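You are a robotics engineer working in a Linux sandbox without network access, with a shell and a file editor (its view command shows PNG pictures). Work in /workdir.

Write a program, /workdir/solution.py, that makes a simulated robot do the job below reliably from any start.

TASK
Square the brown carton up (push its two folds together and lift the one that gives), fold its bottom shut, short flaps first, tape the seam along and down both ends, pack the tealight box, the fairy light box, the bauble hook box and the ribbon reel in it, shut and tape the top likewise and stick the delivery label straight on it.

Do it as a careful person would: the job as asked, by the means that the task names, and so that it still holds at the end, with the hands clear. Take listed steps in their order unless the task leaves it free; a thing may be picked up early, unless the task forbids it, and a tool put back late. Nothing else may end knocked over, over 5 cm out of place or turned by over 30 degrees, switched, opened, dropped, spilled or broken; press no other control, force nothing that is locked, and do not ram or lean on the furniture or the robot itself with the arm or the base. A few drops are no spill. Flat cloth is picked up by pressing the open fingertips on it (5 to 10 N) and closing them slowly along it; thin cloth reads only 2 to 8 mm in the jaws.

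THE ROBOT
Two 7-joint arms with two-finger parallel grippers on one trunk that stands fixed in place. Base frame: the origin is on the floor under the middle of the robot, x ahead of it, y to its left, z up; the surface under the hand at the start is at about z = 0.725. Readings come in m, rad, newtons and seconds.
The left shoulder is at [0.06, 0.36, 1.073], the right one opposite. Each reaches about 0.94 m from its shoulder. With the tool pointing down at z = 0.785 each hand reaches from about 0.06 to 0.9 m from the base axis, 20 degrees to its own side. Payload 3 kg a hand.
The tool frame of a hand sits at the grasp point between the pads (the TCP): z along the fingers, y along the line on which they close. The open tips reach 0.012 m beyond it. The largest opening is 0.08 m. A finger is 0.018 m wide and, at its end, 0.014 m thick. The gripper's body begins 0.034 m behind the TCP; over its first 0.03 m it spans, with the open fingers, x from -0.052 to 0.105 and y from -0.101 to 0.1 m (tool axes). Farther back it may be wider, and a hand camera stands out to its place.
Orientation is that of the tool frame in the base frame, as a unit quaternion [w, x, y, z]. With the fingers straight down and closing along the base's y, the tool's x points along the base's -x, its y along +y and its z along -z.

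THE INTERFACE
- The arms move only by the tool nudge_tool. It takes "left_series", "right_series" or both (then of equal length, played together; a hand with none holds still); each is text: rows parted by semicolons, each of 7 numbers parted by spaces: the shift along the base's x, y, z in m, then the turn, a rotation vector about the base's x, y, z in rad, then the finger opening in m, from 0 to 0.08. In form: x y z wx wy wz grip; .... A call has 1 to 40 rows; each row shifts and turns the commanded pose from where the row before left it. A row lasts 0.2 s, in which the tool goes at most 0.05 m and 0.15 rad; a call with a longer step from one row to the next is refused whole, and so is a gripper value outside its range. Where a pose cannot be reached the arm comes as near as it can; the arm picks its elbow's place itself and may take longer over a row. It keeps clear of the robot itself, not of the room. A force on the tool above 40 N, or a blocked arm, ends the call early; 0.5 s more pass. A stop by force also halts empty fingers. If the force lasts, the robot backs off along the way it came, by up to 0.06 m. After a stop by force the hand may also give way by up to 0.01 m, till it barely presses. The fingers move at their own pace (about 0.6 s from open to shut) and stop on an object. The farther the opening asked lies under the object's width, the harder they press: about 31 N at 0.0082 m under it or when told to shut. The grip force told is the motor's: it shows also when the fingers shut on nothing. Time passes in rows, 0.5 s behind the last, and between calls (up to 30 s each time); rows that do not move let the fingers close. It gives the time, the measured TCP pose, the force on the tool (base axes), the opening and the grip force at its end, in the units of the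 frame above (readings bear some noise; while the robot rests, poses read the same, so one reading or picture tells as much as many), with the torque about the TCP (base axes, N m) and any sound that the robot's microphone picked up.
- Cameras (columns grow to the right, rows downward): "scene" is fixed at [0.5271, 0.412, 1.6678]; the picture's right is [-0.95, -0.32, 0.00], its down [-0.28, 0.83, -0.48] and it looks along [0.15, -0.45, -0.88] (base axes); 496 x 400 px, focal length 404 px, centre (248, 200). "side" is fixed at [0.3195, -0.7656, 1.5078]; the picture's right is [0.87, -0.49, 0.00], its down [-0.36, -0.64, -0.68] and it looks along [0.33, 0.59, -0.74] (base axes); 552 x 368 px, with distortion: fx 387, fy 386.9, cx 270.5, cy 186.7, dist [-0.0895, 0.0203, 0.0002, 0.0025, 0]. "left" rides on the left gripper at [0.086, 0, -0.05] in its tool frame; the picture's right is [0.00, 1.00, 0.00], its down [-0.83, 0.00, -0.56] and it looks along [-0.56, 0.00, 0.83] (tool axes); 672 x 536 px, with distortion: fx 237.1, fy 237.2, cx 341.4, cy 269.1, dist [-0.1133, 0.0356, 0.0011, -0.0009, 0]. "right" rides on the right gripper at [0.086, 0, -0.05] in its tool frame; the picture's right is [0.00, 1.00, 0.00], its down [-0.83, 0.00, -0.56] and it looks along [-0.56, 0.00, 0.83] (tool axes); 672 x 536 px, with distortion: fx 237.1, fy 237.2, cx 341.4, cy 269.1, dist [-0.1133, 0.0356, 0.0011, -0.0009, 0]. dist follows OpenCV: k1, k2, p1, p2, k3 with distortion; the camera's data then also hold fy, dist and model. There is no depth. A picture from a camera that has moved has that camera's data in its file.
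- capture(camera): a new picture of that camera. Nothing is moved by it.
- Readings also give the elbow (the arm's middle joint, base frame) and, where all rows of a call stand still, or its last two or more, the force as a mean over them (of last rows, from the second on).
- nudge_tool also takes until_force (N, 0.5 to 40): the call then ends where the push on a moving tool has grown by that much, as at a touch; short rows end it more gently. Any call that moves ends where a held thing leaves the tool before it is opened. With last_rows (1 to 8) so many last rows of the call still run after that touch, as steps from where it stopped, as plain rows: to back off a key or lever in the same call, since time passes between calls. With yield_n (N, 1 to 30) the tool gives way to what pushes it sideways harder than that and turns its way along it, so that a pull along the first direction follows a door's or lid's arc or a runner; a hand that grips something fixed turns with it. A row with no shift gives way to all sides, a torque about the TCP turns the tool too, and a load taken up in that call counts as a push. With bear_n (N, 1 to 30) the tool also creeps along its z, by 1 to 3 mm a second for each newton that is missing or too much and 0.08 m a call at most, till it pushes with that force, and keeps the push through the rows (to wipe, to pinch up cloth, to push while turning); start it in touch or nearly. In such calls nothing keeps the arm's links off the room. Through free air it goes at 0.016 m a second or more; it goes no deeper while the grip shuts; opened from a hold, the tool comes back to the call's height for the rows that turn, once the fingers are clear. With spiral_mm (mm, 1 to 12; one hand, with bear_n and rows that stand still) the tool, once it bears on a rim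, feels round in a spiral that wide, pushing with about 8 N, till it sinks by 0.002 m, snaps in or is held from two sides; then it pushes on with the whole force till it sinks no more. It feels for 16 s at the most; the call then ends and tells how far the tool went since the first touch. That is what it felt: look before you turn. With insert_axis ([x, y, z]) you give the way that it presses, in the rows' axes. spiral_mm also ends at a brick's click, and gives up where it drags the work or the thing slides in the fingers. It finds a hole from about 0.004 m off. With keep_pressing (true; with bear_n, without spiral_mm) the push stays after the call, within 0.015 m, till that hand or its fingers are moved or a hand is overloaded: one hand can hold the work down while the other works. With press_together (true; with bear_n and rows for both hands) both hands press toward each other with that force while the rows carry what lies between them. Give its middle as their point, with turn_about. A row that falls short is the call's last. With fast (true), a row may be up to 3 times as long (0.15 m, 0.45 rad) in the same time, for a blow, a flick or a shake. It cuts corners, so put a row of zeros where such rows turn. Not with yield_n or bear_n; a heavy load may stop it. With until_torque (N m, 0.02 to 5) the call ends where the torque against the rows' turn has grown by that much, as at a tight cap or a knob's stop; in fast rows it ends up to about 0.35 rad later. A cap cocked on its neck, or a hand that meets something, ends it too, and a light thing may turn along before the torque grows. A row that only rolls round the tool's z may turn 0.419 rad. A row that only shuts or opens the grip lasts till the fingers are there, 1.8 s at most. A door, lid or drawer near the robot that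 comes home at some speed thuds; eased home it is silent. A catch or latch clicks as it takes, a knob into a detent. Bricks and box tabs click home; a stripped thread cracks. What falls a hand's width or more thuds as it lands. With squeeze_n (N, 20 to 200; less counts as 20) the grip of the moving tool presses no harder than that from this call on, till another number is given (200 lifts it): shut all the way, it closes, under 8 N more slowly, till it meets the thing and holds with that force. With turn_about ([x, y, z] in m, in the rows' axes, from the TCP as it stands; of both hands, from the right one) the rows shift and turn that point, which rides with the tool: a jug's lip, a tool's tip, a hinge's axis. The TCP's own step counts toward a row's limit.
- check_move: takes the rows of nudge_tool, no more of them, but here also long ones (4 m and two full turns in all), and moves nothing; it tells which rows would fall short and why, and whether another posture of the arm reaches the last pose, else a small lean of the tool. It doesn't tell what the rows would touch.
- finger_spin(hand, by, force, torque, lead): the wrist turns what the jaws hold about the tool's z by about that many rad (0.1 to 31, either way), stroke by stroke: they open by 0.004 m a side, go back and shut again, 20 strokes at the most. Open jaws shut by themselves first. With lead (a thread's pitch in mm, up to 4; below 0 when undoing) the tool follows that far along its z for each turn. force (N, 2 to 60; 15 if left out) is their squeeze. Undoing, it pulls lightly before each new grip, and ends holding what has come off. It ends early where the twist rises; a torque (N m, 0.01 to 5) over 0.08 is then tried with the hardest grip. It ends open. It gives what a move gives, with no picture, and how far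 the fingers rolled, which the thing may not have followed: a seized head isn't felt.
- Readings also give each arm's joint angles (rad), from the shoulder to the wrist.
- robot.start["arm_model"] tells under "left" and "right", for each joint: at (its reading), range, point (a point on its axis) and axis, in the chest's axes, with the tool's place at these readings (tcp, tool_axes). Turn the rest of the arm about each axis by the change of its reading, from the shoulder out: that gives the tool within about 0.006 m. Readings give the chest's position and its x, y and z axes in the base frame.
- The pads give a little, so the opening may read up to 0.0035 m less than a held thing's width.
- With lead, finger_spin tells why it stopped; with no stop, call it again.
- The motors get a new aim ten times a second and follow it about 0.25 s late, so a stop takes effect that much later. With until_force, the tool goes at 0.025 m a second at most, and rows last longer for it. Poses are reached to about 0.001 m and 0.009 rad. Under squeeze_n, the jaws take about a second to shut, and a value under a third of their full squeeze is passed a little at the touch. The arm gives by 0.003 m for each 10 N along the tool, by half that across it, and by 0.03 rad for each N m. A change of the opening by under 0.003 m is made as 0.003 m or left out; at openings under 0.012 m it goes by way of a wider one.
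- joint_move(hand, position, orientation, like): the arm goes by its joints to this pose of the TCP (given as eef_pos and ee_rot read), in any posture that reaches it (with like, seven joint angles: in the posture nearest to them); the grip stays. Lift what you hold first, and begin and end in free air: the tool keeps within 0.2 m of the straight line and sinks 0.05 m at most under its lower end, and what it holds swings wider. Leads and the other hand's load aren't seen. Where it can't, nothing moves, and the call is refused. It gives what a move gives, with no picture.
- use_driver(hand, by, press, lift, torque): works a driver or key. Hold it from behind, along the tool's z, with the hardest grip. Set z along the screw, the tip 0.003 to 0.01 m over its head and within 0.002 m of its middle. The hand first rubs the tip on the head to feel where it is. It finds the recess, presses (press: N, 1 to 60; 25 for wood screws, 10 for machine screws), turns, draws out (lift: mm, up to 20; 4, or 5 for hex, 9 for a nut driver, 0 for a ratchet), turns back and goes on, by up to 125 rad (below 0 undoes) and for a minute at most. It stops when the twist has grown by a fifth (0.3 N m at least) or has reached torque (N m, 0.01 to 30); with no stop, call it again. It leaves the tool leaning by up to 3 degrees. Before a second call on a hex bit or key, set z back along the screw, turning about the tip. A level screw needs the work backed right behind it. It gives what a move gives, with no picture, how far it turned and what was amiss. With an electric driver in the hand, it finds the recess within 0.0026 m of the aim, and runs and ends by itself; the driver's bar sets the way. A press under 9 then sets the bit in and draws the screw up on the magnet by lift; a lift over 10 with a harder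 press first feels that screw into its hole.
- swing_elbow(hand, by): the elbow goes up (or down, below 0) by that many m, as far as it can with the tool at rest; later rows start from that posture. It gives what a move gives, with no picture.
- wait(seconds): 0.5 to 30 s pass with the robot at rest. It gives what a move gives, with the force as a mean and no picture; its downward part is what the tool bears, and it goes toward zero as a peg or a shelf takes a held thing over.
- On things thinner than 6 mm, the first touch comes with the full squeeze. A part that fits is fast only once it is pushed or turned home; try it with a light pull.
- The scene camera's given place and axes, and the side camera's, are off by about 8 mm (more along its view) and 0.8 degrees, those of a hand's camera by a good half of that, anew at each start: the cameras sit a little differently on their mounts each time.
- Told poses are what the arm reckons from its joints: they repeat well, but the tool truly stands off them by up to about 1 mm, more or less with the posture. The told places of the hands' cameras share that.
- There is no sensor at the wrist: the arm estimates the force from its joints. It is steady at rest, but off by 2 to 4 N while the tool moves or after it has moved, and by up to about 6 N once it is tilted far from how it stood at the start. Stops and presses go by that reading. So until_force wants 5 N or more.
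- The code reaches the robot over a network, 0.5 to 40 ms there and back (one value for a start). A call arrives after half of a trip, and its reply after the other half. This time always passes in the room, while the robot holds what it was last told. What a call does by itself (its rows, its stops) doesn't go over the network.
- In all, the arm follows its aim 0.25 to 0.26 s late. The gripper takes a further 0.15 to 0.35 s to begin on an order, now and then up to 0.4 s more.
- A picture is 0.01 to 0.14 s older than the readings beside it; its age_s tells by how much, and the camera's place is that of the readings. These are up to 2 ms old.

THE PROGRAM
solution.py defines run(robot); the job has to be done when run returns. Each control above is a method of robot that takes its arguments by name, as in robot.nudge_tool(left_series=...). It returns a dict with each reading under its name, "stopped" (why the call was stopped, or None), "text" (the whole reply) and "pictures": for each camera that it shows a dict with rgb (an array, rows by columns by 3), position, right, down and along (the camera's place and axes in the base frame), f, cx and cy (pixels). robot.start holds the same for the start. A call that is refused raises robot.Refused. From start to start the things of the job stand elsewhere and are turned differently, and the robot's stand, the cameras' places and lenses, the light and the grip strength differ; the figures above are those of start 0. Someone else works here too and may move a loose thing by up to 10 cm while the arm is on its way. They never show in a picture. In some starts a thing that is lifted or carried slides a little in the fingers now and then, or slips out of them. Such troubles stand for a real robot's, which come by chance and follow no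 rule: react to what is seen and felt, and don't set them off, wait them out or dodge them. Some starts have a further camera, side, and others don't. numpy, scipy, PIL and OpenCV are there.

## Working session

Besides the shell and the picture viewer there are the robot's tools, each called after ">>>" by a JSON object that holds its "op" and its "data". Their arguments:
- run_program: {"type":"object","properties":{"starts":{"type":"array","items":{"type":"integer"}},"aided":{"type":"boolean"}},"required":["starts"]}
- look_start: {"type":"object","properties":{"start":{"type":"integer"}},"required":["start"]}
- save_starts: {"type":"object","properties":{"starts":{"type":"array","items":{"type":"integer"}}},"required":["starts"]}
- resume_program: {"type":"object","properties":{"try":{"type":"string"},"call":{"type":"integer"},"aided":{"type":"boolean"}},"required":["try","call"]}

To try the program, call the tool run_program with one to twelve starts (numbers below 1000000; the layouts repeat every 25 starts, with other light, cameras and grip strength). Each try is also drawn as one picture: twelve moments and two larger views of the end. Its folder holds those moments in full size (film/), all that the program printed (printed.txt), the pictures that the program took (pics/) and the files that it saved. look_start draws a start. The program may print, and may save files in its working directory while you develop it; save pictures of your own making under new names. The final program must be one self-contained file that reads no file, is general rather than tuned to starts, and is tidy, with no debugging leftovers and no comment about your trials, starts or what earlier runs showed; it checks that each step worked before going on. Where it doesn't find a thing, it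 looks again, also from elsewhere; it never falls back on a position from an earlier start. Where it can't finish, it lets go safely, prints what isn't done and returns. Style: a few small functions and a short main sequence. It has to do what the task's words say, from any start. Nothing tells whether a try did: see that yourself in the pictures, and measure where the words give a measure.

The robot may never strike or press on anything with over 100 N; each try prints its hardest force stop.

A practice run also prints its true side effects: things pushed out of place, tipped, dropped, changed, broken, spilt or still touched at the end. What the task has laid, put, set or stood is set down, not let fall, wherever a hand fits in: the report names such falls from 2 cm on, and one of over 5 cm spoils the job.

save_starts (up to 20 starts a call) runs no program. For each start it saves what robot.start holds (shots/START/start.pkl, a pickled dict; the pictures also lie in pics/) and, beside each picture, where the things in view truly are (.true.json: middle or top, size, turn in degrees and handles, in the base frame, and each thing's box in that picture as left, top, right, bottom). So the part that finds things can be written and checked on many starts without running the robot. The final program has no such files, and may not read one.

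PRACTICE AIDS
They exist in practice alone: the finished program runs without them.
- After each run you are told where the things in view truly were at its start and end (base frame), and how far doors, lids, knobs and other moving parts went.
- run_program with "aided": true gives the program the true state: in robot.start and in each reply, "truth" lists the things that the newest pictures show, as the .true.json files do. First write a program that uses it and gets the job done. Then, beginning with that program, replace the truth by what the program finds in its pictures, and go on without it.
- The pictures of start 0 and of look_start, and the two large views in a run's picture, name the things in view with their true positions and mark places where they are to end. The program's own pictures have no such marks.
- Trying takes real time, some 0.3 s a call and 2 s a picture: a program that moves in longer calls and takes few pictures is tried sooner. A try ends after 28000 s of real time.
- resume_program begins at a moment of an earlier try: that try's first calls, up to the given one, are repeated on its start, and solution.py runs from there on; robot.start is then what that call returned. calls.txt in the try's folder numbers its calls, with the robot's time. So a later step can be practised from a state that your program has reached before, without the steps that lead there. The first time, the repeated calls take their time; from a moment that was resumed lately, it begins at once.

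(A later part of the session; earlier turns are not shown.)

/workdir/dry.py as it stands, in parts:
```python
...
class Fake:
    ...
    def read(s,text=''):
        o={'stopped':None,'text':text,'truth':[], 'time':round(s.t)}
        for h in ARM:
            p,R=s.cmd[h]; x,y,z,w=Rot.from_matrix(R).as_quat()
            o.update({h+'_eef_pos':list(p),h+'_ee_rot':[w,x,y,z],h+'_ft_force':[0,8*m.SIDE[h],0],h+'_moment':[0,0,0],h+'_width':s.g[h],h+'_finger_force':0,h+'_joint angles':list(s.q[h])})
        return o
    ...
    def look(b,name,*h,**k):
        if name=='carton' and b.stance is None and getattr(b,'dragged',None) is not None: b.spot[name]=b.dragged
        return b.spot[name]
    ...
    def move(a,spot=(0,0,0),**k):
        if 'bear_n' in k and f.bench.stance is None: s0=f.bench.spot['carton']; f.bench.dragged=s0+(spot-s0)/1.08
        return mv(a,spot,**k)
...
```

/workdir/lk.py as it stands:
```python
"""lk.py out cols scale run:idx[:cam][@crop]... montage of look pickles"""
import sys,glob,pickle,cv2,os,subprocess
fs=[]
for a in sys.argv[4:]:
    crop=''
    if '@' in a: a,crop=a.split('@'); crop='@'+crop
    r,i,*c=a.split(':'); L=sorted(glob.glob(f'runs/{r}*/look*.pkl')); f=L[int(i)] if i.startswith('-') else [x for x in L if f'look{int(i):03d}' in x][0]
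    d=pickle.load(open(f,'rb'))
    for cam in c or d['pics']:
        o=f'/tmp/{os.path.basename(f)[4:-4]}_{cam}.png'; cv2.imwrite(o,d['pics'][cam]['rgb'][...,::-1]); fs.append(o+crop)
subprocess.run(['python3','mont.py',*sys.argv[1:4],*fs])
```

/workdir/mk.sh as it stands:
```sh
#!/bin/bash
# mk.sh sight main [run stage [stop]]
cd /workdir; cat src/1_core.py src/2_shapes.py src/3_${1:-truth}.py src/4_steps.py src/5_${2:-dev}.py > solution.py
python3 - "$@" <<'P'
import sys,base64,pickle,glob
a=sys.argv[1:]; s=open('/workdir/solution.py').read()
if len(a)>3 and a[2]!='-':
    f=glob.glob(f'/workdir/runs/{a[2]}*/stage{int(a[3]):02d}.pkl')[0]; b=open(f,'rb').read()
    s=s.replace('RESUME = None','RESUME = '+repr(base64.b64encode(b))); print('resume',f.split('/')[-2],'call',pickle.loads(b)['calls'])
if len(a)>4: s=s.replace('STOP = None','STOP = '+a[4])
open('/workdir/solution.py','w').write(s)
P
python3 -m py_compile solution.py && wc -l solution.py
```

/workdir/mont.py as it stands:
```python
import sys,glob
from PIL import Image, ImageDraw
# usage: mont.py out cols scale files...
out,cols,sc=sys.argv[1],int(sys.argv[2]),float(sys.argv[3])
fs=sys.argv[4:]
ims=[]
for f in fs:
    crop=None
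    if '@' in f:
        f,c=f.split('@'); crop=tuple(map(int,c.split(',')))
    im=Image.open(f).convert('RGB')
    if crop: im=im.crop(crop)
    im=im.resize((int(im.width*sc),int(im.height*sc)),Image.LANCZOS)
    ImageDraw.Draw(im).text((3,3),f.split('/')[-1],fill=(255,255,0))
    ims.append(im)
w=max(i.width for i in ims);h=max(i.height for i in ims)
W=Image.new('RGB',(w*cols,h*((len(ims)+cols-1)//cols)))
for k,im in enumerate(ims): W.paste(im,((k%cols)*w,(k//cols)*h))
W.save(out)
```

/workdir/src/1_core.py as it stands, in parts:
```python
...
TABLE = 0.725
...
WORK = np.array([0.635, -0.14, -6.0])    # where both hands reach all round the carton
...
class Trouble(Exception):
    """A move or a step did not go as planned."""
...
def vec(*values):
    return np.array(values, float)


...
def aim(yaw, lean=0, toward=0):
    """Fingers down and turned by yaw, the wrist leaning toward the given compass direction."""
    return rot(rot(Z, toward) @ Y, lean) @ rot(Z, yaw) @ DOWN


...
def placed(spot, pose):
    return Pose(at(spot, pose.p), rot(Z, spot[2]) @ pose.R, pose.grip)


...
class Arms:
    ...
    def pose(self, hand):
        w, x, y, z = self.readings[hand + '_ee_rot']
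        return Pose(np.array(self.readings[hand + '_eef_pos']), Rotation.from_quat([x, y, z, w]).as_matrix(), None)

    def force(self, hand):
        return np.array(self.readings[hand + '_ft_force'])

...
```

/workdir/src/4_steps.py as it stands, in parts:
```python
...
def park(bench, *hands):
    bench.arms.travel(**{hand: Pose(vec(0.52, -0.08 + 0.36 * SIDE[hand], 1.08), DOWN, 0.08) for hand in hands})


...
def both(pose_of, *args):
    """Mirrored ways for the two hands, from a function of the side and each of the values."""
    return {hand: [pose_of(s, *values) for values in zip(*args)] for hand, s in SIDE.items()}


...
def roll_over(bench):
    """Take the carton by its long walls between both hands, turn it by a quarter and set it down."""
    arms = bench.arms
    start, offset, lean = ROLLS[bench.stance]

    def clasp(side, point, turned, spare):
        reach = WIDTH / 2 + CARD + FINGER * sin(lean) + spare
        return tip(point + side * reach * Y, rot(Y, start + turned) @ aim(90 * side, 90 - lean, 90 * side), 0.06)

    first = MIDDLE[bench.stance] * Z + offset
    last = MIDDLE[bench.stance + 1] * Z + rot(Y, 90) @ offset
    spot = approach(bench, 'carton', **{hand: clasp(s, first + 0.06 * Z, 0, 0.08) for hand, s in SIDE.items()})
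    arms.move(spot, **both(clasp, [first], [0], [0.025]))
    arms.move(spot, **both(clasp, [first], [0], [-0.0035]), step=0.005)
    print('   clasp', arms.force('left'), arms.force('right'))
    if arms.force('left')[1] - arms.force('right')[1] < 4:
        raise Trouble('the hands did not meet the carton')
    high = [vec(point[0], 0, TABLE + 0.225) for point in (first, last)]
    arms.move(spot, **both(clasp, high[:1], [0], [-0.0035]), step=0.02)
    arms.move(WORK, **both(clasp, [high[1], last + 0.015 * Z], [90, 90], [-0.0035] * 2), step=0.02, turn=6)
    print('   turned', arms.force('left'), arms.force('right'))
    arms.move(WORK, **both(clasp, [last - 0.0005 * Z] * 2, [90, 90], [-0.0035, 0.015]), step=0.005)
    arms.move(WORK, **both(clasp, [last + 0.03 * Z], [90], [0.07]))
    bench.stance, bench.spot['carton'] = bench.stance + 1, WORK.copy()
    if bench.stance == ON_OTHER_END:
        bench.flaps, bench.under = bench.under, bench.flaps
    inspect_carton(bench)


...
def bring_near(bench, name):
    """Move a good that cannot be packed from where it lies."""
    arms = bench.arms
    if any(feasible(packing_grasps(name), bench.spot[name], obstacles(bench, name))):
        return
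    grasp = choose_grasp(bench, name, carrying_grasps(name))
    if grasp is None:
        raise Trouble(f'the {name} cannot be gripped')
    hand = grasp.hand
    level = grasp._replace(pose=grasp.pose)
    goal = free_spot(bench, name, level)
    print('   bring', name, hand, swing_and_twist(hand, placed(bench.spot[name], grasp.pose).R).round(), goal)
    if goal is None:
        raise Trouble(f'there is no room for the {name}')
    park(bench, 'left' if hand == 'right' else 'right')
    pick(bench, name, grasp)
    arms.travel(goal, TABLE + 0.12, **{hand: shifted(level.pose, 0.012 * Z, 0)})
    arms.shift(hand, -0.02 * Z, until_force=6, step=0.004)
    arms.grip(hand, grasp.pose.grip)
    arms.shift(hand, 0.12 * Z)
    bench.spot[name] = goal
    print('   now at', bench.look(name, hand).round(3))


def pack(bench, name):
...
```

View /tmp/m.png

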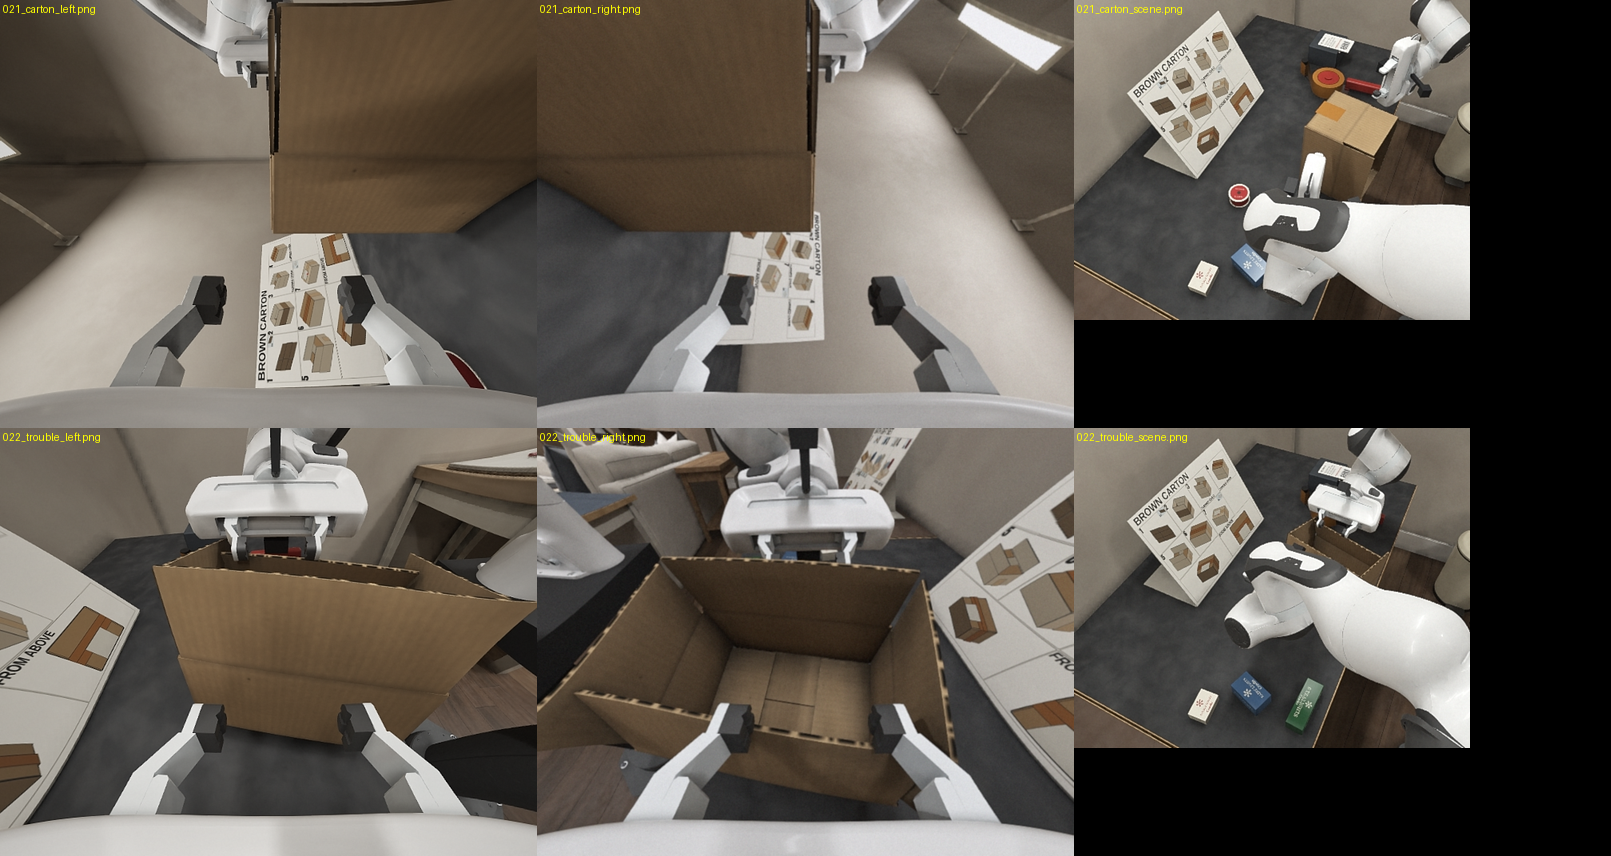

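```bash
cd /workdir && python3 - <<'E'
import re
s=open('src/4_steps.py').read()
old=s[s.index("    arms.move(spot, **both(clasp, [first], [0], [-0.0035]), step=0.005)"):s.index("    arms.move(WORK, **both(clasp, [last + 0.03 * Z]")]
new='''    arms.move(spot, **both(clasp, [first], [0], [-0.005]), step=0.005)
    print('   clasp', arms.force('left'), arms.force('right'))
    if arms.force('left')[1] - arms.force('right')[1] < 4:
        raise Trouble('the hands did not meet the carton')

    def swing(side, share):
        point = vec(first[0] + share * (last[0] - first[0]), 0, TABLE + 0.225)
        return placed(spot + share * (WORK - spot), clasp(side, point, 90 * share, -0.005))

    arms.move(**both(swing, np.linspace(0, 1, 17)), step=0.02)
    print('   turned', arms.force('left'), arms.force('right'), arms.heard); arms.heard = ''
    arms.move(WORK, **both(clasp, [last + 0.015 * Z], [90], [-0.005]), step=0.02)
    print('   lowered', arms.force('left'), arms.force('right'), arms.heard); arms.heard = ''
    arms.move(WORK, **both(clasp, [last - 0.0005 * Z] * 2, [90, 90], [-0.005, 0.015]), step=0.005)
'''
s=s.replace(old,new)
open('src/4_steps.py','w').write(s)
E
./mk.sh truth dev && python3 dry.py 0 6 12 2>&1 | cut -c1-170 | tail -50
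```

```text
913 solution.py
!! arms near (np.float64(-0.004), np.float64(-0.004), np.float64(0.055)) tape:683/run_tape:666/roll:652/f:891
!! arms near (np.float64(-0.005), np.float64(-0.005), np.float64(0.048)) tape:683/run_tape:667/f:891
!! arms near (np.float64(0.026), np.float64(0.026), np.float64(0.027)) shut_flaps:605/fold_long_flaps:591/f:891
!! arms near (np.float64(0.028), np.float64(0.029), np.float64(0.028)) shut_flaps:605/fold_long_flaps:592/f:891
!! arms near (np.float64(0.021), np.float64(0.021), np.float64(0.029)) shut_flaps:605/fold_long_flaps:596/f:891
!! arms near (np.float64(0.021), np.float64(0.021), np.float64(0.029)) shut_flaps:605/fold_long_flaps:598/f:891
!! arms near (np.float64(-0.004), np.float64(-0.004), np.float64(0.055)) tape:683/run_tape:666/roll:652/f:891
!! arms near (np.float64(-0.005), np.float64(-0.005), np.float64(0.048)) tape:683/run_tape:667/f:891
!! arms near (np.float64(0.007), np.float64(0.007), np.float64(0.067)) stick_label:863/f:891
!! arms near (np.float64(0.006), np.float64(0.006), np.float64(0.067)) stick_label:864/f:891
!! arms near (np.float64(0.017), np.float64(0.017), np.float64(0.07)) stick_label:866/f:891
!! arms near (np.float64(0.021), np.float64(0.021), np.float64(0.073)) stick_label:867/f:891
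start 0 done 241 calls 685 s
   drag goal [  0.64  -0.21 -12.  ] room 0.013 got [  0.641  -0.21  -11.194]
   bring tealight box left [  -7.  -13.    0. -210.] [  0.79   0.13 -30.  ]
   bring bauble hook box right [ -1. -35.   0. 179.] [ 0.58  0.19 89.  ]
!! arms near (np.float64(0.006), np.float64(0.006), np.float64(0.156)) bring_near:799/f:891
!! arms near (np.float64(0.019), np.float64(0.019), np.float64(0.103)) bring_near:802/f:891
!! arms near (np.float64(-0.022), np.float64(-0.022), np.float64(0.026)) open_up:459/approach:384/f:891
!! arms near (np.float64(0.015), np.float64(0.205), np.float64(0.015)) shut_flaps:603/fold_short_flaps:573/sweep:553/approach:384/f:891
!! arms near (np.float64(0.016), np.float64(0.059), np.float64(0.016)) shut_flaps:603/fold_short_flaps:573/sweep:555/f:891
!! arms near (np.float64(0.014), np.float64(0.059), np.float64(0.014)) shut_flaps:603/fold_short_flaps:573/sweep:558/f:891
!! arms near (np.float64(0.011), np.float64(0.103), np.float64(0.011)) shut_flaps:603/fold_short_flaps:573/sweep:559/f:891
!! arms near (np.float64(0.005), np.float64(0.103), np.float64(0.005)) shut_flaps:604/inspect_carton:394/approach:384/f:891
!! arms near (np.float64(0.026), np.float64(0.026), np.float64(0.027)) shut_flaps:605/fold_long_flaps:591/f:891
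!! arms near (np.float64(0.029), np.float64(0.029), np.float64(0.03)) shut_flaps:605/fold_long_flaps:592/f:891
!! arms near (np.float64(0.022), np.float64(0.022), np.float64(0.026)) shut_flaps:605/fold_long_flaps:596/f:891
!! arms near (np.float64(0.022), np.float64(0.022), np.float64(0.027)) shut_flaps:605/fold_long_flaps:598/f:891
!! arms near (np.float64(-0.001), np.float64(-0.001), np.float64(0.059)) tape:683/run_tape:666/roll:652/f:891
!! arms near (np.float64(-0.005), np.float64(-0.005), np.float64(0.05)) tape:683/run_tape:667/f:891
!! arms near (np.float64(0.017), np.float64(0.116), np.float64(0.017)) spread_short_flaps:567/sweep:553/approach:384/f:891
!! arms near (np.float64(0.025), np.float64(0.191), np.float64(0.025)) ready:903/inspect_carton:394/approach:384/f:891
!! arms near (np.float64(0.019), np.float64(0.262), np.float64(0.019)) shut_flaps:603/fold_short_flaps:573/sweep:553/approach:384/f:891
!! arms near (np.float64(0.025), np.float64(0.06), np.float64(0.025)) shut_flaps:603/fold_short_flaps:573/sweep:555/f:891
!! arms near (np.float64(0.024), np.float64(0.059), np.float64(0.024)) shut_flaps:603/fold_short_flaps:573/sweep:558/f:891
!! arms near (np.float64(0.021), np.float64(0.103), np.float64(0.021)) shut_flaps:604/inspect_carton:394/approach:384/f:891
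!! arms near (np.float64(0.026), np.float64(0.026), np.float64(0.027)) shut_flaps:605/fold_long_flaps:591/f:891
!! arms near (np.float64(0.029), np.float64(0.029), np.float64(0.03)) shut_flaps:605/fold_long_flaps:592/f:891
!! arms near (np.float64(0.022), np.float64(0.022), np.float64(0.026)) shut_flaps:605/fold_long_flaps:596/f:891
!! arms near (np.float64(0.022), np.float64(0.022), np.float64(0.027)) shut_flaps:605/fold_long_flaps:598/f:891
!! arms near (np.float64(-0.001), np.float64(-0.001), np.float64(0.059)) tape:683/run_tape:666/roll:652/f:891
!! arms near (np.float64(-0.005), np.float64(-0.005), np.float64(0.05)) tape:683/run_tape:667/f:891
!! arms near (np.float64(0.008), np.float64(0.008), np.float64(0.068)) stick_label:863/f:891
!! arms near (np.float64(0.01), np.float64(0.01), np.float64(0.068)) stick_label:864/f:891
!! arms near (np.float64(0.022), np.float64(0.022), np.float64(0.072)) stick_label:866/f:891
!! arms near (np.float64(0.025), np.float64(0.025), np.float64(0.075)) stick_label:867/f:891
start 6 done 253 calls 723 s
   drag goal [  0.64  -0.11 -12.  ] room 0.03 got [  0.641  -0.109 -11.472]
   bring fairy light box left [  -6.  -10.    0. -121.] [   0.79    0.16 -121.  ]
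start 12 done 14 calls 23 s
```

```bash
cd /workdir && python3 - <<'E'
s=open('src/4_steps.py').read()
s=s.replace("""    print('   now at', bench.look(name, hand).round(3))
""","""    print('   now at', bench.look(name, hand).round(3))
    park(bench, hand)
""")
open('src/4_steps.py','w').write(s)
E
./mk.sh truth dev && python3 dry.py 1 2 3 4 5 7 8 2>&1 | grep -v "arms near" | cut -c1-170 | tail -50
```

```text
914 solution.py
   drag goal [  0.64  -0.09 -12.  ] room 0.021 got [  0.642  -0.09  -11.611]
   bring tealight box left [ -0. -12.   0. -91.] [  0.79   0.22 -91.  ]
!! hit (np.float64(0.001), 'right', 'tape gun') open_up:477/follow_folds:452/f:892
!! hit (np.float64(0.005), 'right', 'tape gun') open_up:480/f:892
start 1 done 242 calls 682 s
   drag goal [  0.64  -0.2  -12.  ] room 0.013 got [  0.641  -0.199 -11.889]
   bring bauble hook box left [  -8.  -24.    0. -199.] [   0.79    0.25 -109.  ]
!! tape:683/run_tape:656/f:892 right short 0.020 at [ 0.807 -0.419  1.07 ] [-2.83 -1.42  1.73  1.26  2.83  2.35  1.59]
!! tape:683/run_tape:662/f:892 right short 0.007 at [ 0.814 -0.385  1.069] [-2.83 -1.42  1.75  1.18  2.83  2.3   1.6 ]
start 2 done 241 calls 688 s
   drag goal [  0.64  -0.11 -12.  ] room 0.011 got [  0.642  -0.11  -11.667]
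   bring bauble hook box left [ -15.  -23.    0. -187.] [   0.79    0.34 -100.  ]
!! hit (np.float64(-0.002), 'right', 'tape gun') open_up:477/follow_folds:452/f:892
!! hit (np.float64(-0.003), 'right', 'tape gun') open_up:480/f:892
start 3 done 241 calls 692 s
   bring ribbon reel left [ -13.  -33.    0. -201.] [  0.76   0.37 -41.  ]
start 4 done 10 calls 26 s
   drag goal [ 0.64 -0.13 -8.  ] room 0.036 got [ 0.642 -0.128 -7.444]
   bring tealight box left [  -2.  -25.    0. -185.] [ 0.67  0.37 -5.  ]
   bring bauble hook box left [  -1.  -35.    0. -181.] [  0.79   0.16 -91.  ]
start 5 done 251 calls 708 s
   drag goal [ 0.64 -0.14 -8.  ] room 0.01 got [ 0.642 -0.139 -7.222]
   bring ribbon reel left [ -17.  -31.    0. -209.] [  0.79   0.31 -49.  ]
start 7 done 241 calls 693 s
   drag goal [  0.64  -0.22 -12.  ] room 0.034 got [  0.641  -0.22  -11.417]
   bring bauble hook box left [  -7.  -24.    0. -197.] [ 0.79  0.16 73.  ]
!! hit (np.float64(0.003), 'right', 'label') tape:682/take_gun:615/f:892
!! hit (np.float64(0.003), 'right', 'label') tape:682/take_gun:616/f:892
!! hit (np.float64(0.003), 'right', 'label') tape:684/put_gun_back:628/f:892
!! hit (np.float64(0.003), 'right', 'label') tape:684/put_gun_back:629/f:892
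!! hit (np.float64(0.003), 'right', 'label') tape:682/take_gun:615/f:892
!! hit (np.float64(0.003), 'right', 'label') tape:682/take_gun:616/f:892
!! hit (np.float64(0.003), 'right', 'label') tape:684/put_gun_back:628/f:892
!! hit (np.float64(0.003), 'right', 'label') tape:684/put_gun_back:629/f:892
start 8 done 243 calls 694 s
```

>>> {"op": "run_program", "data": {"starts": [18,7,5], "aided": true}}

```text
start 18: the program ran to its end; ended at 132 s after 77 calls; force stops 0; side effects: none; picture: runs/047_start18/film.png
truly, at the start (base frame, m): brown carton middle [0.701, -0.12, 0.727], turned -90.0 degrees; tealight box middle [0.569, 0.19, 0.743], turned 88.0 degrees; brown carton inside top [0.656, -0.12, 0.803], turned -90.0 degrees; fairy light box middle [0.695, 0.219, 0.745], turned -19.0 degrees; bauble hook box middle [0.781, 0.293, 0.737], turned -85.0 degrees; ribbon reel middle [0.818, 0.058, 0.74], turned 21.0 degrees; delivery label middle [0.801, -0.645, 0.8], turned -90.0 degrees; brown carton back bottom flap middle [0.612, -0.27, 0.736], turned to 0.0 degrees (shut 90.0, open 0.0); brown carton front bottom flap middle [0.612, -0.12, 0.727], turned to 0.0 degrees (shut 90.0, open 0.0); brown carton left bottom flap middle [0.616, -0.085, 0.733], turned to 0.0 degrees (shut 90.0, open 0.0); brown carton back wall middle [0.701, -0.27, 0.736], turned to 178.0 degrees (shut 90.0, open 0.0); brown carton left wall middle [0.701, -0.085, 0.733], turned to 2.0 degrees (shut 90.0, open 0.0); brown carton back top flap middle [0.79, -0.27, 0.736], turned to 0.0 degrees (shut 90.0, open 0.0); brown carton front top flap middle [0.79, -0.12, 0.727], turned to 0.0 degrees (shut 90.0, open 0.0); brown carton left top flap middle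 [0.786, -0.085, 0.733], turned to 0.0 degrees (shut 90.0, open 0.0)
truly, at the end (base frame, m): brown carton middle [0.653, 0.048, 0.847], turned 177.0 degrees; tealight box middle [0.569, 0.19, 0.743], turned 88.0 degrees; brown carton inside top [0.649, -0.028, 0.894], turned 177.0 degrees; fairy light box middle [0.695, 0.219, 0.745], turned -19.0 degrees; bauble hook box middle [0.781, 0.293, 0.737], turned -85.0 degrees; ribbon reel middle [0.818, 0.058, 0.74], turned 21.0 degrees; delivery label middle [0.801, -0.645, 0.8], turned -90.0 degrees; brown carton right bottom flap middle [0.536, -0.021, 0.934], turned to 0.1 degrees (shut 90.0, open 0.0); brown carton left bottom flap middle [0.759, -0.033, 0.934], turned to 0.0 degrees (shut 90.0, open 0.0); brown carton back bottom flap middle [0.641, -0.115, 0.939], turned to -18.0 degrees (shut 90.0, open 0.0); brown carton front bottom flap middle [0.653, 0.054, 0.936], turned to -5.7 degrees (shut 90.0, open 0.0); brown carton right wall middle [0.535, -0.023, 0.849], turned to 88.5 degrees (shut 90.0, open 0.0); brown carton left wall middle [0.759, -0.035, 0.849], turned to 88.5 degrees (shut 90.0, open 0.0); brown carton back wall middle [0.641, -0.105, 0.851], turned to 91.5 degrees (shut 90.0, open 0.0); brown carton right top flap middle [0.535, -0.025, 0.765], turned to 0.1 degrees (shut 90.0, open 0.0); brown carton left top flap middle [0.759, -0.037, 0.765], turned to 0.0 degrees (shut 90.0, open 0.0)
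truly, parts that move: brown carton back bottom flap turns from 90 (shut) to 0 (open) degrees: 0 at the start, -18 to 0 on the way, -18 at the end; brown carton front bottom flap turns from 90 (shut) to 0 (open) degrees: 0 at the start, -5.7 to 0.1 on the way, -5.7 at the end; brown carton left bottom flap turns from 90 (shut) to 0 (open) degrees: 0 at the start, 0 to 0 on the way, 0 at the end; brown carton back wall turns from 90 (shut) to 0 (open) degrees: 178 at the start, 45 to 178 on the way, 91.5 at the end; brown carton left wall turns from 90 (shut) to 0 (open) degrees: 2 at the start, 2 to 135 on the way, 88.5 at the end; brown carton back top flap turns from 90 (shut) to 0 (open) degrees: 0 at the start, -1 to 0.2 on the way, -1 at the end; brown carton front top flap turns from 90 (shut) to 0 (open) degrees: 0 at the start, -23.4 to 0.1 on the way, -23.4 at the end; brown carton left top flap turns from 90 (shut) to 0 (open) degrees: 0 at the start, 0 to 0 on the way, 0 at the end
== 0 survey  call 0 t=0.0
== 1 make_room  call 12 t=8.4
   drag goal [ 0.64 -0.14  4.  ] room 0.035 got [ 0.643 -0.143  3.   ]
== 2 bring_near ['tealight box'] call 21 t=18.1
== 3 bring_near ['fairy light box'] call 21 t=18.1
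== 4 bring_near ['ribbon reel'] call 21 t=18.1
== 5 bring_near ['bauble hook box'] call 21 t=18.1
== 6 open_up  call 21 t=18.1
   table left 0.0002 [0.9 0.6 0.4]
   table right 0.0004 [-0.2 -0.3  1. ]
   open 2 [ 0.5 10.6 -1.1] [-0.1 -9.9  0.8]
   open 6 [ 1.5 11.4 -1.5] [  1.2 -10.7  -1.6]
   open 6 [-1.8 21.4  0.3] [  1.1 -20.1   0.4]
   open 10 [-0.5 16.7 -0.1] [  1.3 -15.2   0.6]
   open 15 [ 1.5  8.4 -1.5] [ 0.8 -8.2  1.9]
   bent [ 3.2  3.7 -1.9] [-0.1 -5.9  0.8]
   carton 0 [ 0.634  -0.1455  0.8345] -6.0 theta 73.7 tilt 74 
== 7 roll_over  call 46 t=86.6
   carton 0 [ 0.634  -0.1455  0.8345] -6.0 theta 73.7 tilt 74 
   clasp [4.7 9.6 5. ] [ -3.9 -18.4   4.4]
   turned [ 3.6  9.7 -1.3] [-3.7 -9.2  0.2] 
   lowered [ 3.5  7.6 -1.7] [-2.9 -7.2  0.2] 
   carton 1 [ 0.6335 -0.1395  0.851 ] -6.0 theta 89.8 tilt 90 
== 8 spread_long_flaps  call 60 t=112.5
   carton 1 [ 0.6335 -0.1395  0.851 ] -6.0 theta 89.8 tilt 90 
   swept [-0.1  0.1 -2.4] [-0.1 -0.5  0.4]
== 9 shut_flaps [-15] call 69 t=125.6
   carton 1 [ 0.647  -0.0285  0.849 ] -3.0 theta 88.5 tilt 88 bb=-18 fb=-6
TROUBLE right hand out of reach, approached as far as the arm can: row 4 (row 4: the arm is stretched; short by 0.014 m and 0.0 rad) ['run:912', 'shut_flaps:603', 'fold_short_flaps:573', 'sweep:553', 'approach:384', 'travel:183', 'move:168']

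start 7: the program ran to its end; ended at 380 s after 201 calls; force stops 0; side effects: order carton back top is still touched; order carton front top is still touched; picture: runs/047_start7/film.png
truly, at the start (base frame, m): brown carton middle [0.693, -0.047, 0.727], turned -70.0 degrees; tealight box middle [0.677, 0.342, 0.743], turned 114.0 degrees; brown carton inside top [0.651, -0.062, 0.803], turned -70.0 degrees; fairy light box middle [0.749, 0.154, 0.745], turned -110.0 degrees; bauble hook box middle [0.631, 0.132, 0.737], turned -94.0 degrees; ribbon reel middle [0.909, 0.226, 0.74], turned -49.0 degrees; delivery label middle [0.878, -0.595, 0.8], turned -90.0 degrees; brown carton back bottom flap middle [0.659, -0.218, 0.736], turned to 0.0 degrees (shut 90.0, open 0.0); brown carton right bottom flap middle [0.675, -0.25, 0.729], turned to -0.0 degrees (shut 90.0, open 0.0); brown carton front bottom flap middle [0.609, -0.077, 0.727], turned to 0.0 degrees (shut 90.0, open 0.0); brown carton back wall middle [0.743, -0.188, 0.736], turned to 178.0 degrees (shut 90.0, open 0.0); brown carton left bottom flap middle [0.601, -0.043, 0.733], turned to 0.0 degrees (shut 90.0, open 0.0); brown carton left wall middle [0.681, -0.014, 0.733], turned to 2.0 degrees (shut 90.0, open 0.0); brown carton back top flap middle [0.827, -0.158, 0.736], turned to 0.0 degrees (shut 90.0, open 0.0); brown carton front top flap middle [0.776, -0.017, 0.727], turned to 0.0 degrees (shut 90.0, open 0.0); brown carton left top flap middle [0.761, 0.014, 0.733], turned to 0.0 degrees (shut 90.0, open 0.0)
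truly, at the end (base frame, m): brown carton middle [0.61, -0.042, 0.825], turned -5.0 degrees; tealight box middle [0.677, 0.342, 0.743], turned 114.0 degrees; brown carton inside top [0.604, -0.11, 0.769], turned -5.0 degrees; fairy light box middle [0.749, 0.154, 0.745], turned -110.0 degrees; bauble hook box middle [0.631, 0.132, 0.737], turned -94.0 degrees; ribbon reel middle [0.789, 0.311, 0.74], turned -49.0 degrees; delivery label middle [0.878, -0.595, 0.8], turned -90.0 degrees; brown carton back top flap middle [0.595, -0.207, 0.888], turned to 0.5 degrees (shut 90.0, open 0.0); brown carton front top flap middle [0.609, -0.056, 0.913], turned to -0.2 degrees (shut 90.0, open 0.0); brown carton back wall middle [0.596, -0.193, 0.8], turned to 90.1 degrees (shut 90.0, open 0.0); brown carton left top flap middle [0.491, -0.121, 0.896], turned to 0.0 degrees (shut 90.0, open 0.0); brown carton left wall middle [0.492, -0.108, 0.813], turned to 89.9 degrees (shut 90.0, open 0.0); brown carton back bottom flap middle [0.601, -0.149, 0.738], turned to 62.6 degrees (shut 90.0, open 0.0); brown carton left bottom flap middle [0.531, -0.103, 0.765], turned to 87.9 degrees (shut 90.0, open 0.0); brown carton front bottom flap middle [0.608, -0.063, 0.751], turned to 59.3 degrees (shut 90.0, open 0.0); red tape gun middle [0.774, -0.427, 0.754], turned -4.0 degrees
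truly, parts that move: brown carton back bottom flap turns from 90 (shut) to 0 (open) degrees: 0 at the start, -99.5 to 90.3 on the way, 62.6 at the end; brown carton right bottom flap turns from 90 (shut) to 0 (open) degrees: -0 at the start, -0 to 105.5 on the way, 86.6 at the end; brown carton front bottom flap turns from 90 (shut) to 0 (open) degrees: 0 at the start, -101.5 to 90.3 on the way, 59.3 at the end; brown carton back wall turns from 90 (shut) to 0 (open) degrees: 178 at the start, 45 to 178 on the way, 90.1 at the end; brown carton left bottom flap turns from 90 (shut) to 0 (open) degrees: 0 at the start, 0 to 104.4 on the way, 87.9 at the end; brown carton left wall turns from 90 (shut) to 0 (open) degrees: 2 at the start, 2 to 135 on the way, 89.9 at the end; brown carton back top flap turns from 90 (shut) to 0 (open) degrees: 0 at the start, -0.4 to 3.9 on the way, 0.5 at the end; brown carton front top flap turns from 90 (shut) to 0 (open) degrees: 0 at the start, -1.2 to 6.9 on the way, -0.2 at the end
fb=-57
   swept [1.9 0.6 1.3] [-4.2  0.9  3.5]
   carton 1 [ 0.634  -0.1345  0.851 ] -5.0 theta 89.4 tilt 90 bb=-56 fb=-57 lb=62 rb=63
   carton 1 [ 0.634  -0.1345  0.851 ] -5.0 theta 89.4 tilt 90 bb=-56 fb=-57 lb=62 rb=63
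   hold [1.2 0.3 1.9]
   A down [3.5 0.4 7.5]
   carton 1 [ 0.6365 -0.1335  0.851 ] -5.0 theta 87.7 tilt 90 bb=48 bt=2 fb=48 ft=2 lb=89 rb=89
== 10 tape  call 115 t=222.8
   gun 0.0219 [ 0.6  0.5 -4.4] [-0.17, 0.54, 0.01]
   carton 1 [ 0.6365 -0.1335  0.851 ] -5.0 theta 87.7 tilt 90 bb=48 fb=48 lb=89 rb=89
   pressed [-0.4  0.8 18.8]
   roll (0.11850000000000001, -0.05, 10) [ 3.6  0.9 -2.8] -0.81 0.0222 
   roll (0.11850000000000001, 0, 10) [ 1.3  1.5 -1.7] -0.53 0.0222 
   roll (0.0985, 0.007, -5) [-0.5  1.5  3.9] -0.07 0.0219 
   roll (0.07350000000000001, 0.007, -15) [0.8 1.  3.9] -0.15 0.0221 
   roll (-0.10550000000000001, 0.008, -20) [-0.7  1.5 -3.7] 0.12 0.0221 
   steady [-1.5  1.2 13.5]
   roll (-0.11850000000000001, -0.004, -50) [-2.1  2.5 -1.9] 0.31 0.0221 
   roll (-0.11850000000000001, -0.05, -50) [-12.8   0.3  14.1] -0.94 0.0236 
   roll (-0.1225, -0.05, -30) [-13.5  -0.9  24.1] -0.75 0.0238 
   roll (-0.1635, -0.05, -30) [-1.   1.7 -3. ] 0.21 0.0229 
   carton 1 [ 0.6425 -0.1555  0.851 ] -2.0 theta 87.5 tilt 90 bb=49 bt=1 fb=49 ft=1 lb=89 rb=89
   carton 1 [ 0.6425 -0.1555  0.851 ] -2.0 theta 87.5 tilt 90 bb=49 bt=1 fb=49 ft=1 lb=89 rb=89
== 11 roll_over  call 160 t=319.0
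   carton 1 [ 0.6425 -0.1555  0.851 ] -2.0 theta 87.5 tilt 90 bb=49 bt=1 fb=49 ft=1 lb=89 rb=89
   clasp [ 4.6 14.8  6.6] [-1.9 -8.5  2.3]
   turned [ 4.3 14.9  3.3] [-1.9 -7.9 -0.7] 
   lowered [ 5.2 13.3  4. ] [-0.2 -7.1  1.8] 
   carton 2 [ 0.6375 -0.139   0.8385] -6.4 theta 89.9 tilt 90 bb=47 fb=46 ft=1 lb=87 rb=87
== 12 roll_over  call 175 t=347.9
   carton 2 [ 0.6375 -0.139   0.8385] -6.4 theta 89.9 tilt 90 bb=47 fb=46 ft=1 lb=87
   clasp [ 5.8 16.6  4.4] [-3.  -9.8  2.8]
   turned [4.  5.9 3.6] [-0.1  0.5  1.8] 
   lowered [ 5.3 16.2  6.9] [-1.9 -8.2  4.1] 
   carton 3 [ 0.6025 -0.1355  0.82  ] -5.0 theta 89.9 tilt 90 bb=56 bt=1 fb=56 ft=1
   carton 3 [ 0.6025 -0.1355  0.82  ] -5.0 theta 89.9 tilt 90 bb=56 bt=1 fb=56 ft=1
== 13 spread_long_flaps  call 193 t=375.4
   carton 3 [ 0.6025 -0.1355  0.82  ] -5.0 theta 89.9 tilt 90 bb=56 bt=1 ft=1 lb=87
TROUBLE left hand out of reach, approached as far as the arm can: row 2 (row 2: the arm would meet the other arm; short by 0.044 m and 0.0 rad) ['run:912', 'spread_long_flaps:563', 'sweep:554', 'move:168']

start 5: the program ran to its end; ended at 154 s after 89 calls; force stops 0; side effects: none; picture: runs/047_start5/film.png
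truly, at the start (base frame, m): brown carton middle [0.699, 0.025, 0.727], turned -78.0 degrees; tealight box middle [0.911, 0.275, 0.743], turned -5.0 degrees; brown carton inside top [0.656, 0.016, 0.803], turned -78.0 degrees; fairy light box middle [0.671, 0.214, 0.745], turned 38.0 degrees; bauble hook box middle [0.881, 0.095, 0.737], turned -91.0 degrees; ribbon reel middle [0.808, 0.358, 0.74], turned 74.0 degrees; delivery label middle [0.719, -0.607, 0.8], turned -83.0 degrees; brown carton back bottom flap middle [0.645, -0.14, 0.736], turned to 0.0 degrees (shut 90.0, open 0.0); brown carton back wall middle [0.731, -0.121, 0.736], turned to 178.0 degrees (shut 90.0, open 0.0); red tape gun middle [0.771, -0.409, 0.754], turned 10.0 degrees; brown carton back top flap middle [0.818, -0.102, 0.736], turned to 0.0 degrees (shut 90.0, open 0.0); brown carton front bottom flap middle [0.612, 0.006, 0.727], turned to 0.0 degrees (shut 90.0, open 0.0); brown carton left bottom flap middle [0.609, 0.041, 0.733], turned to 0.0 degrees (shut 90.0, open 0.0); brown carton left wall middle [0.692, 0.06, 0.733], turned to 2.0 degrees (shut 90.0, open 0.0); brown carton front top flap middle [0.786, 0.044, 0.727], turned to 0.0 degrees (shut 90.0, open 0.0); brown carton left top flap middle [0.775, 0.078, 0.733], turned to 0.0 degrees (shut 90.0, open 0.0)
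truly, at the end (base frame, m): brown carton middle [0.65, -0.046, 0.727], turned -98.0 degrees; tealight box middle [0.669, 0.37, 0.743], turned -5.0 degrees; brown carton inside top [0.606, -0.039, 0.804], turned -98.0 degrees; fairy light box middle [0.671, 0.214, 0.745], turned 38.0 degrees; bauble hook box middle [0.79, 0.16, 0.737], turned -91.0 degrees; ribbon reel middle [0.808, 0.358, 0.74], turned 74.0 degrees; delivery label middle [0.719, -0.607, 0.8], turned -83.0 degrees; brown carton back wall middle [0.629, -0.194, 0.736], turned to 178.0 degrees (shut 90.0, open 0.0); brown carton left wall middle [0.655, -0.011, 0.733], turned to 2.0 degrees (shut 90.0, open 0.0); brown carton back bottom flap middle [0.541, -0.182, 0.736], turned to 0.3 degrees (shut 90.0, open 0.0); brown carton left top flap middle [0.739, -0.023, 0.733], turned to 0.1 degrees (shut 90.0, open 0.0); brown carton back top flap middle [0.717, -0.206, 0.736], turned to 0.3 degrees (shut 90.0, open 0.0); brown carton left bottom flap middle [0.571, 0.001, 0.733], turned to 0.1 degrees (shut 90.0, open 0.0); brown carton front top flap middle [0.738, -0.058, 0.727], turned to 0.0 degrees (shut 90.0, open 0.0); brown carton front bottom flap middle [0.562, -0.033, 0.727], turned to -0.0 degrees (shut 90.0, open 0.0); red tape gun middle [0.771, -0.409, 0.754], turned 10.0 degrees
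truly, parts that move: brown carton back bottom flap turns from 90 (shut) to 0 (open) degrees: 0 at the start, 0 to 0.3 on the way, 0.3 at the end; brown carton back wall turns from 90 (shut) to 0 (open) degrees: 178 at the start, 177.8 to 178 on the way, 178 at the end; brown carton back top flap turns from 90 (shut) to 0 (open) degrees: 0 at the start, 0 to 0.3 on the way, 0.3 at the end; brown carton front bottom flap turns from 90 (shut) to 0 (open) degrees: 0 at the start, 0 to 0.1 on the way, -0 at the end; brown carton left bottom flap turns from 90 (shut) to 0 (open) degrees: 0 at the start, 0 to 0.1 on the way, 0.1 at the end; brown carton left wall turns from 90 (shut) to 0 (open) degrees: 2 at the start, 2 to 2.2 on the way, 2 at the end; brown carton front top flap turns from 90 (shut) to 0 (open) degrees: 0 at the start, 0 to 0.1 on the way, 0 at the end; brown carton left top flap turns from 90 (shut) to 0 (open) degrees: 0 at the start, 0 to 0.1 on the way, 0.1 at the end
== 0 survey  call 0 t=0.0
== 1 make_room  call 12 t=9.8
   drag goal [ 0.64 -0.13 -8.  ] room 0.036 got [ 0.638 -0.133 -8.   ]
== 2 bring_near ['tealight box'] call 21 t=21.0
   bring tealight box left [  -2.  -25.    0. -185.] [ 0.67  0.37 -5.  ]
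   picked tealight box 0.0414 0.042
   now at [ 0.669  0.37  -5.   ]
== 3 bring_near ['fairy light box'] call 36 t=50.5
== 4 bring_near ['ribbon reel'] call 36 t=50.5
== 5 bring_near ['bauble hook box'] call 36 t=50.5
   bring bauble hook box left [  -1.  -35.    0. -181.] [  0.79   0.16 -91.  ]
   picked bauble hook box 0.0638 0.065
   now at [  0.79   0.16 -91.  ]
== 6 open_up  call 51 t=76.2
   table left 0.0003 [-0.9 -1.4  0.5]
   table right 0.0007 [-2.1 -0.9 -0.2]
   open 2 [-0.8  7.9  2.9] [ -2.6 -11.4  -2.6]
   open 6 [-0.9  9.2  3.6] [ -2.5 -10.5  -2.6]
   open 6 [ 1.  11.   8.5] [ -2.2 -14.9  -0.5]
   open 10 [2.  5.6 8.6] [-1.3 -7.1 -3.4]
   open 15 [ 1.1 -0.6  9. ] [-2.6 -1.8 -1.4]
   bent [-3.6 -0.6 -1.5] [-0.9 -0.3 -3. ]
   carton 0 [ 0.6395 -0.12    0.7315] -8.1 theta 2.0 tilt 0 
   carton 0 [ 0.6395 -0.12    0.7315] -8.1 theta 2.0 tilt 0 
== 7 roll_over  call 80 t=145.7
   carton 0 [ 0.6395 -0.12    0.7315] -8.1 theta 2.0 tilt 0 
   clasp [-2.4 -2.7 -0.9] [-3.8  0.6 -3.1]
TROUBLE the hands did not meet the carton ['run:912', 'roll_over:507']
```

```bash
cd /workdir; ls -la --time-style=full-iso runs/04[7-9]*/calls.txt
```

```text
-rw-r--r-- 1 agent agent 1506 1970-01-01 00:00:00.000000000 +0000 runs/047_start18/calls.txt
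-rw-r--r-- 1 agent agent 1756 1970-01-01 00:00:00.000000000 +0000 runs/047_start5/calls.txt
-rw-r--r-- 1 agent agent 4194 1970-01-01 00:00:00.000000000 +0000 runs/047_start7/calls.txt
```

```bash
cd /workdir
sed -i "s#runs/{r}\*/look#runs/{r.replace(\"_\",\"_start\")}{\"\" if \"_\" in r else \"*\"}/look#" lk.py; python3 lk.py /tmp/m.png 3 0.75 047_18:9 047_18:10; ls runs/047_start18 runs/047_start7/film; grep -n "" runs/047_start7/printed.txt | sed -n 1,32p
```

```text
runs/047_start18:
calls.txt
film
film.png
look001_survey.pkl
look002_survey.pkl
look003_survey.pkl
look004_carton.pkl
look005_carton.pkl
look006_carton.pkl
look007_carton.pkl
look008_carton.pkl
look009_carton.pkl
look010_carton.pkl
look011_carton.pkl
look012_trouble.pkl
pics
printed.txt
solution.py
stage00.pkl
stage01.pkl
stage02.pkl
stage03.pkl
stage04.pkl
stage05.pkl
stage06.pkl
stage07.pkl
stage08.pkl
stage09.pkl

runs/047_start7/film:
00_0s.png
01_19s.png
02_40s.png
03_78s.png
04_128s.png
05_153s.png
06_218s.png
07_243s.png
08_318s.png
09_374s.png
10_375s.png
11_380s.png
1:== 0 survey  call 0 t=0.0
2:== 1 make_room  call 12 t=8.0
3:   drag goal [ 0.64 -0.14 -4.  ] room 0.014 got [ 0.641 -0.142 -4.   ]
4:== 2 bring_near ['tealight box'] call 21 t=18.5
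5:== 3 bring_near ['fairy light box'] call 21 t=18.5
6:== 4 bring_near ['ribbon reel'] call 21 t=18.5
7:   bring ribbon reel left [ -17.  -31.    0. -209.] [  0.79   0.31 -49.  ]
8:   picked ribbon reel 0.055 0.056
9:   now at [  0.789   0.311 -49.   ]
10:== 5 bring_near ['bauble hook box'] call 36 t=48.1
11:== 6 open_up  call 36 t=48.1
12:   table left 0.0001 [1.1 0.8 1.6]
13:   table right 0.0007 [-0.4  0.6  1.7]
14:   open 2 [ 1.1 10.2  2.3] [ -1.7 -10.2   0.3]
15:   open 6 [ 1.4 11.   1.8] [-0.6 -8.3 -0.7]
16:   open 6 [ 1.7 21.2  0.7] [ -2.2 -20.8   0. ]
17:   open 10 [ 2.1 17.7  0. ] [ -1.8 -15.6   1. ]
18:   open 15 [ 1.6 10.3 -0.5] [-0.5 -8.5 -0.1]
19:   bent [ 5.7 11.3  1.5] [-1.3 -6.8  0.5]
20:   carton 0 [ 0.635  -0.1465  0.8345] -6.0 theta 74.0 tilt 74 
21:== 7 roll_over  call 61 t=115.5
22:   carton 0 [ 0.635  -0.1465  0.8345] -6.0 theta 74.0 tilt 74 
23:   clasp [ 6.1 14.7  8.9] [ -4.1 -11.6   3.6]
24:   turned [ 6.1 15.2  2.9] [-3.7 -9.   1.1] 
25:   lowered [ 6.1 16.8  2.9] [ -2.6 -10.2   2.2] 
26:   carton 1 [ 0.6345 -0.1395  0.851 ] -6.0 theta 89.7 tilt 90 
27:== 8 spread_long_flaps  call 75 t=141.0
28:   carton 1 [ 0.6345 -0.1395  0.851 ] -6.0 theta 89.7 tilt 90 
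29:   swept [ 0.9 -1.2  6.4] [-1.   2.9  4.9]
30:== 9 shut_flaps [-15] call 84 t=155.1
31:   carton 1 [ 0.6345 -0.1345  0.851 ] -6.0 theta 89.6 tilt 90 bb=-56 fb=-57
32:   swept [1.9 0.6 1.3] [-4.2  0.9  3.5]
```

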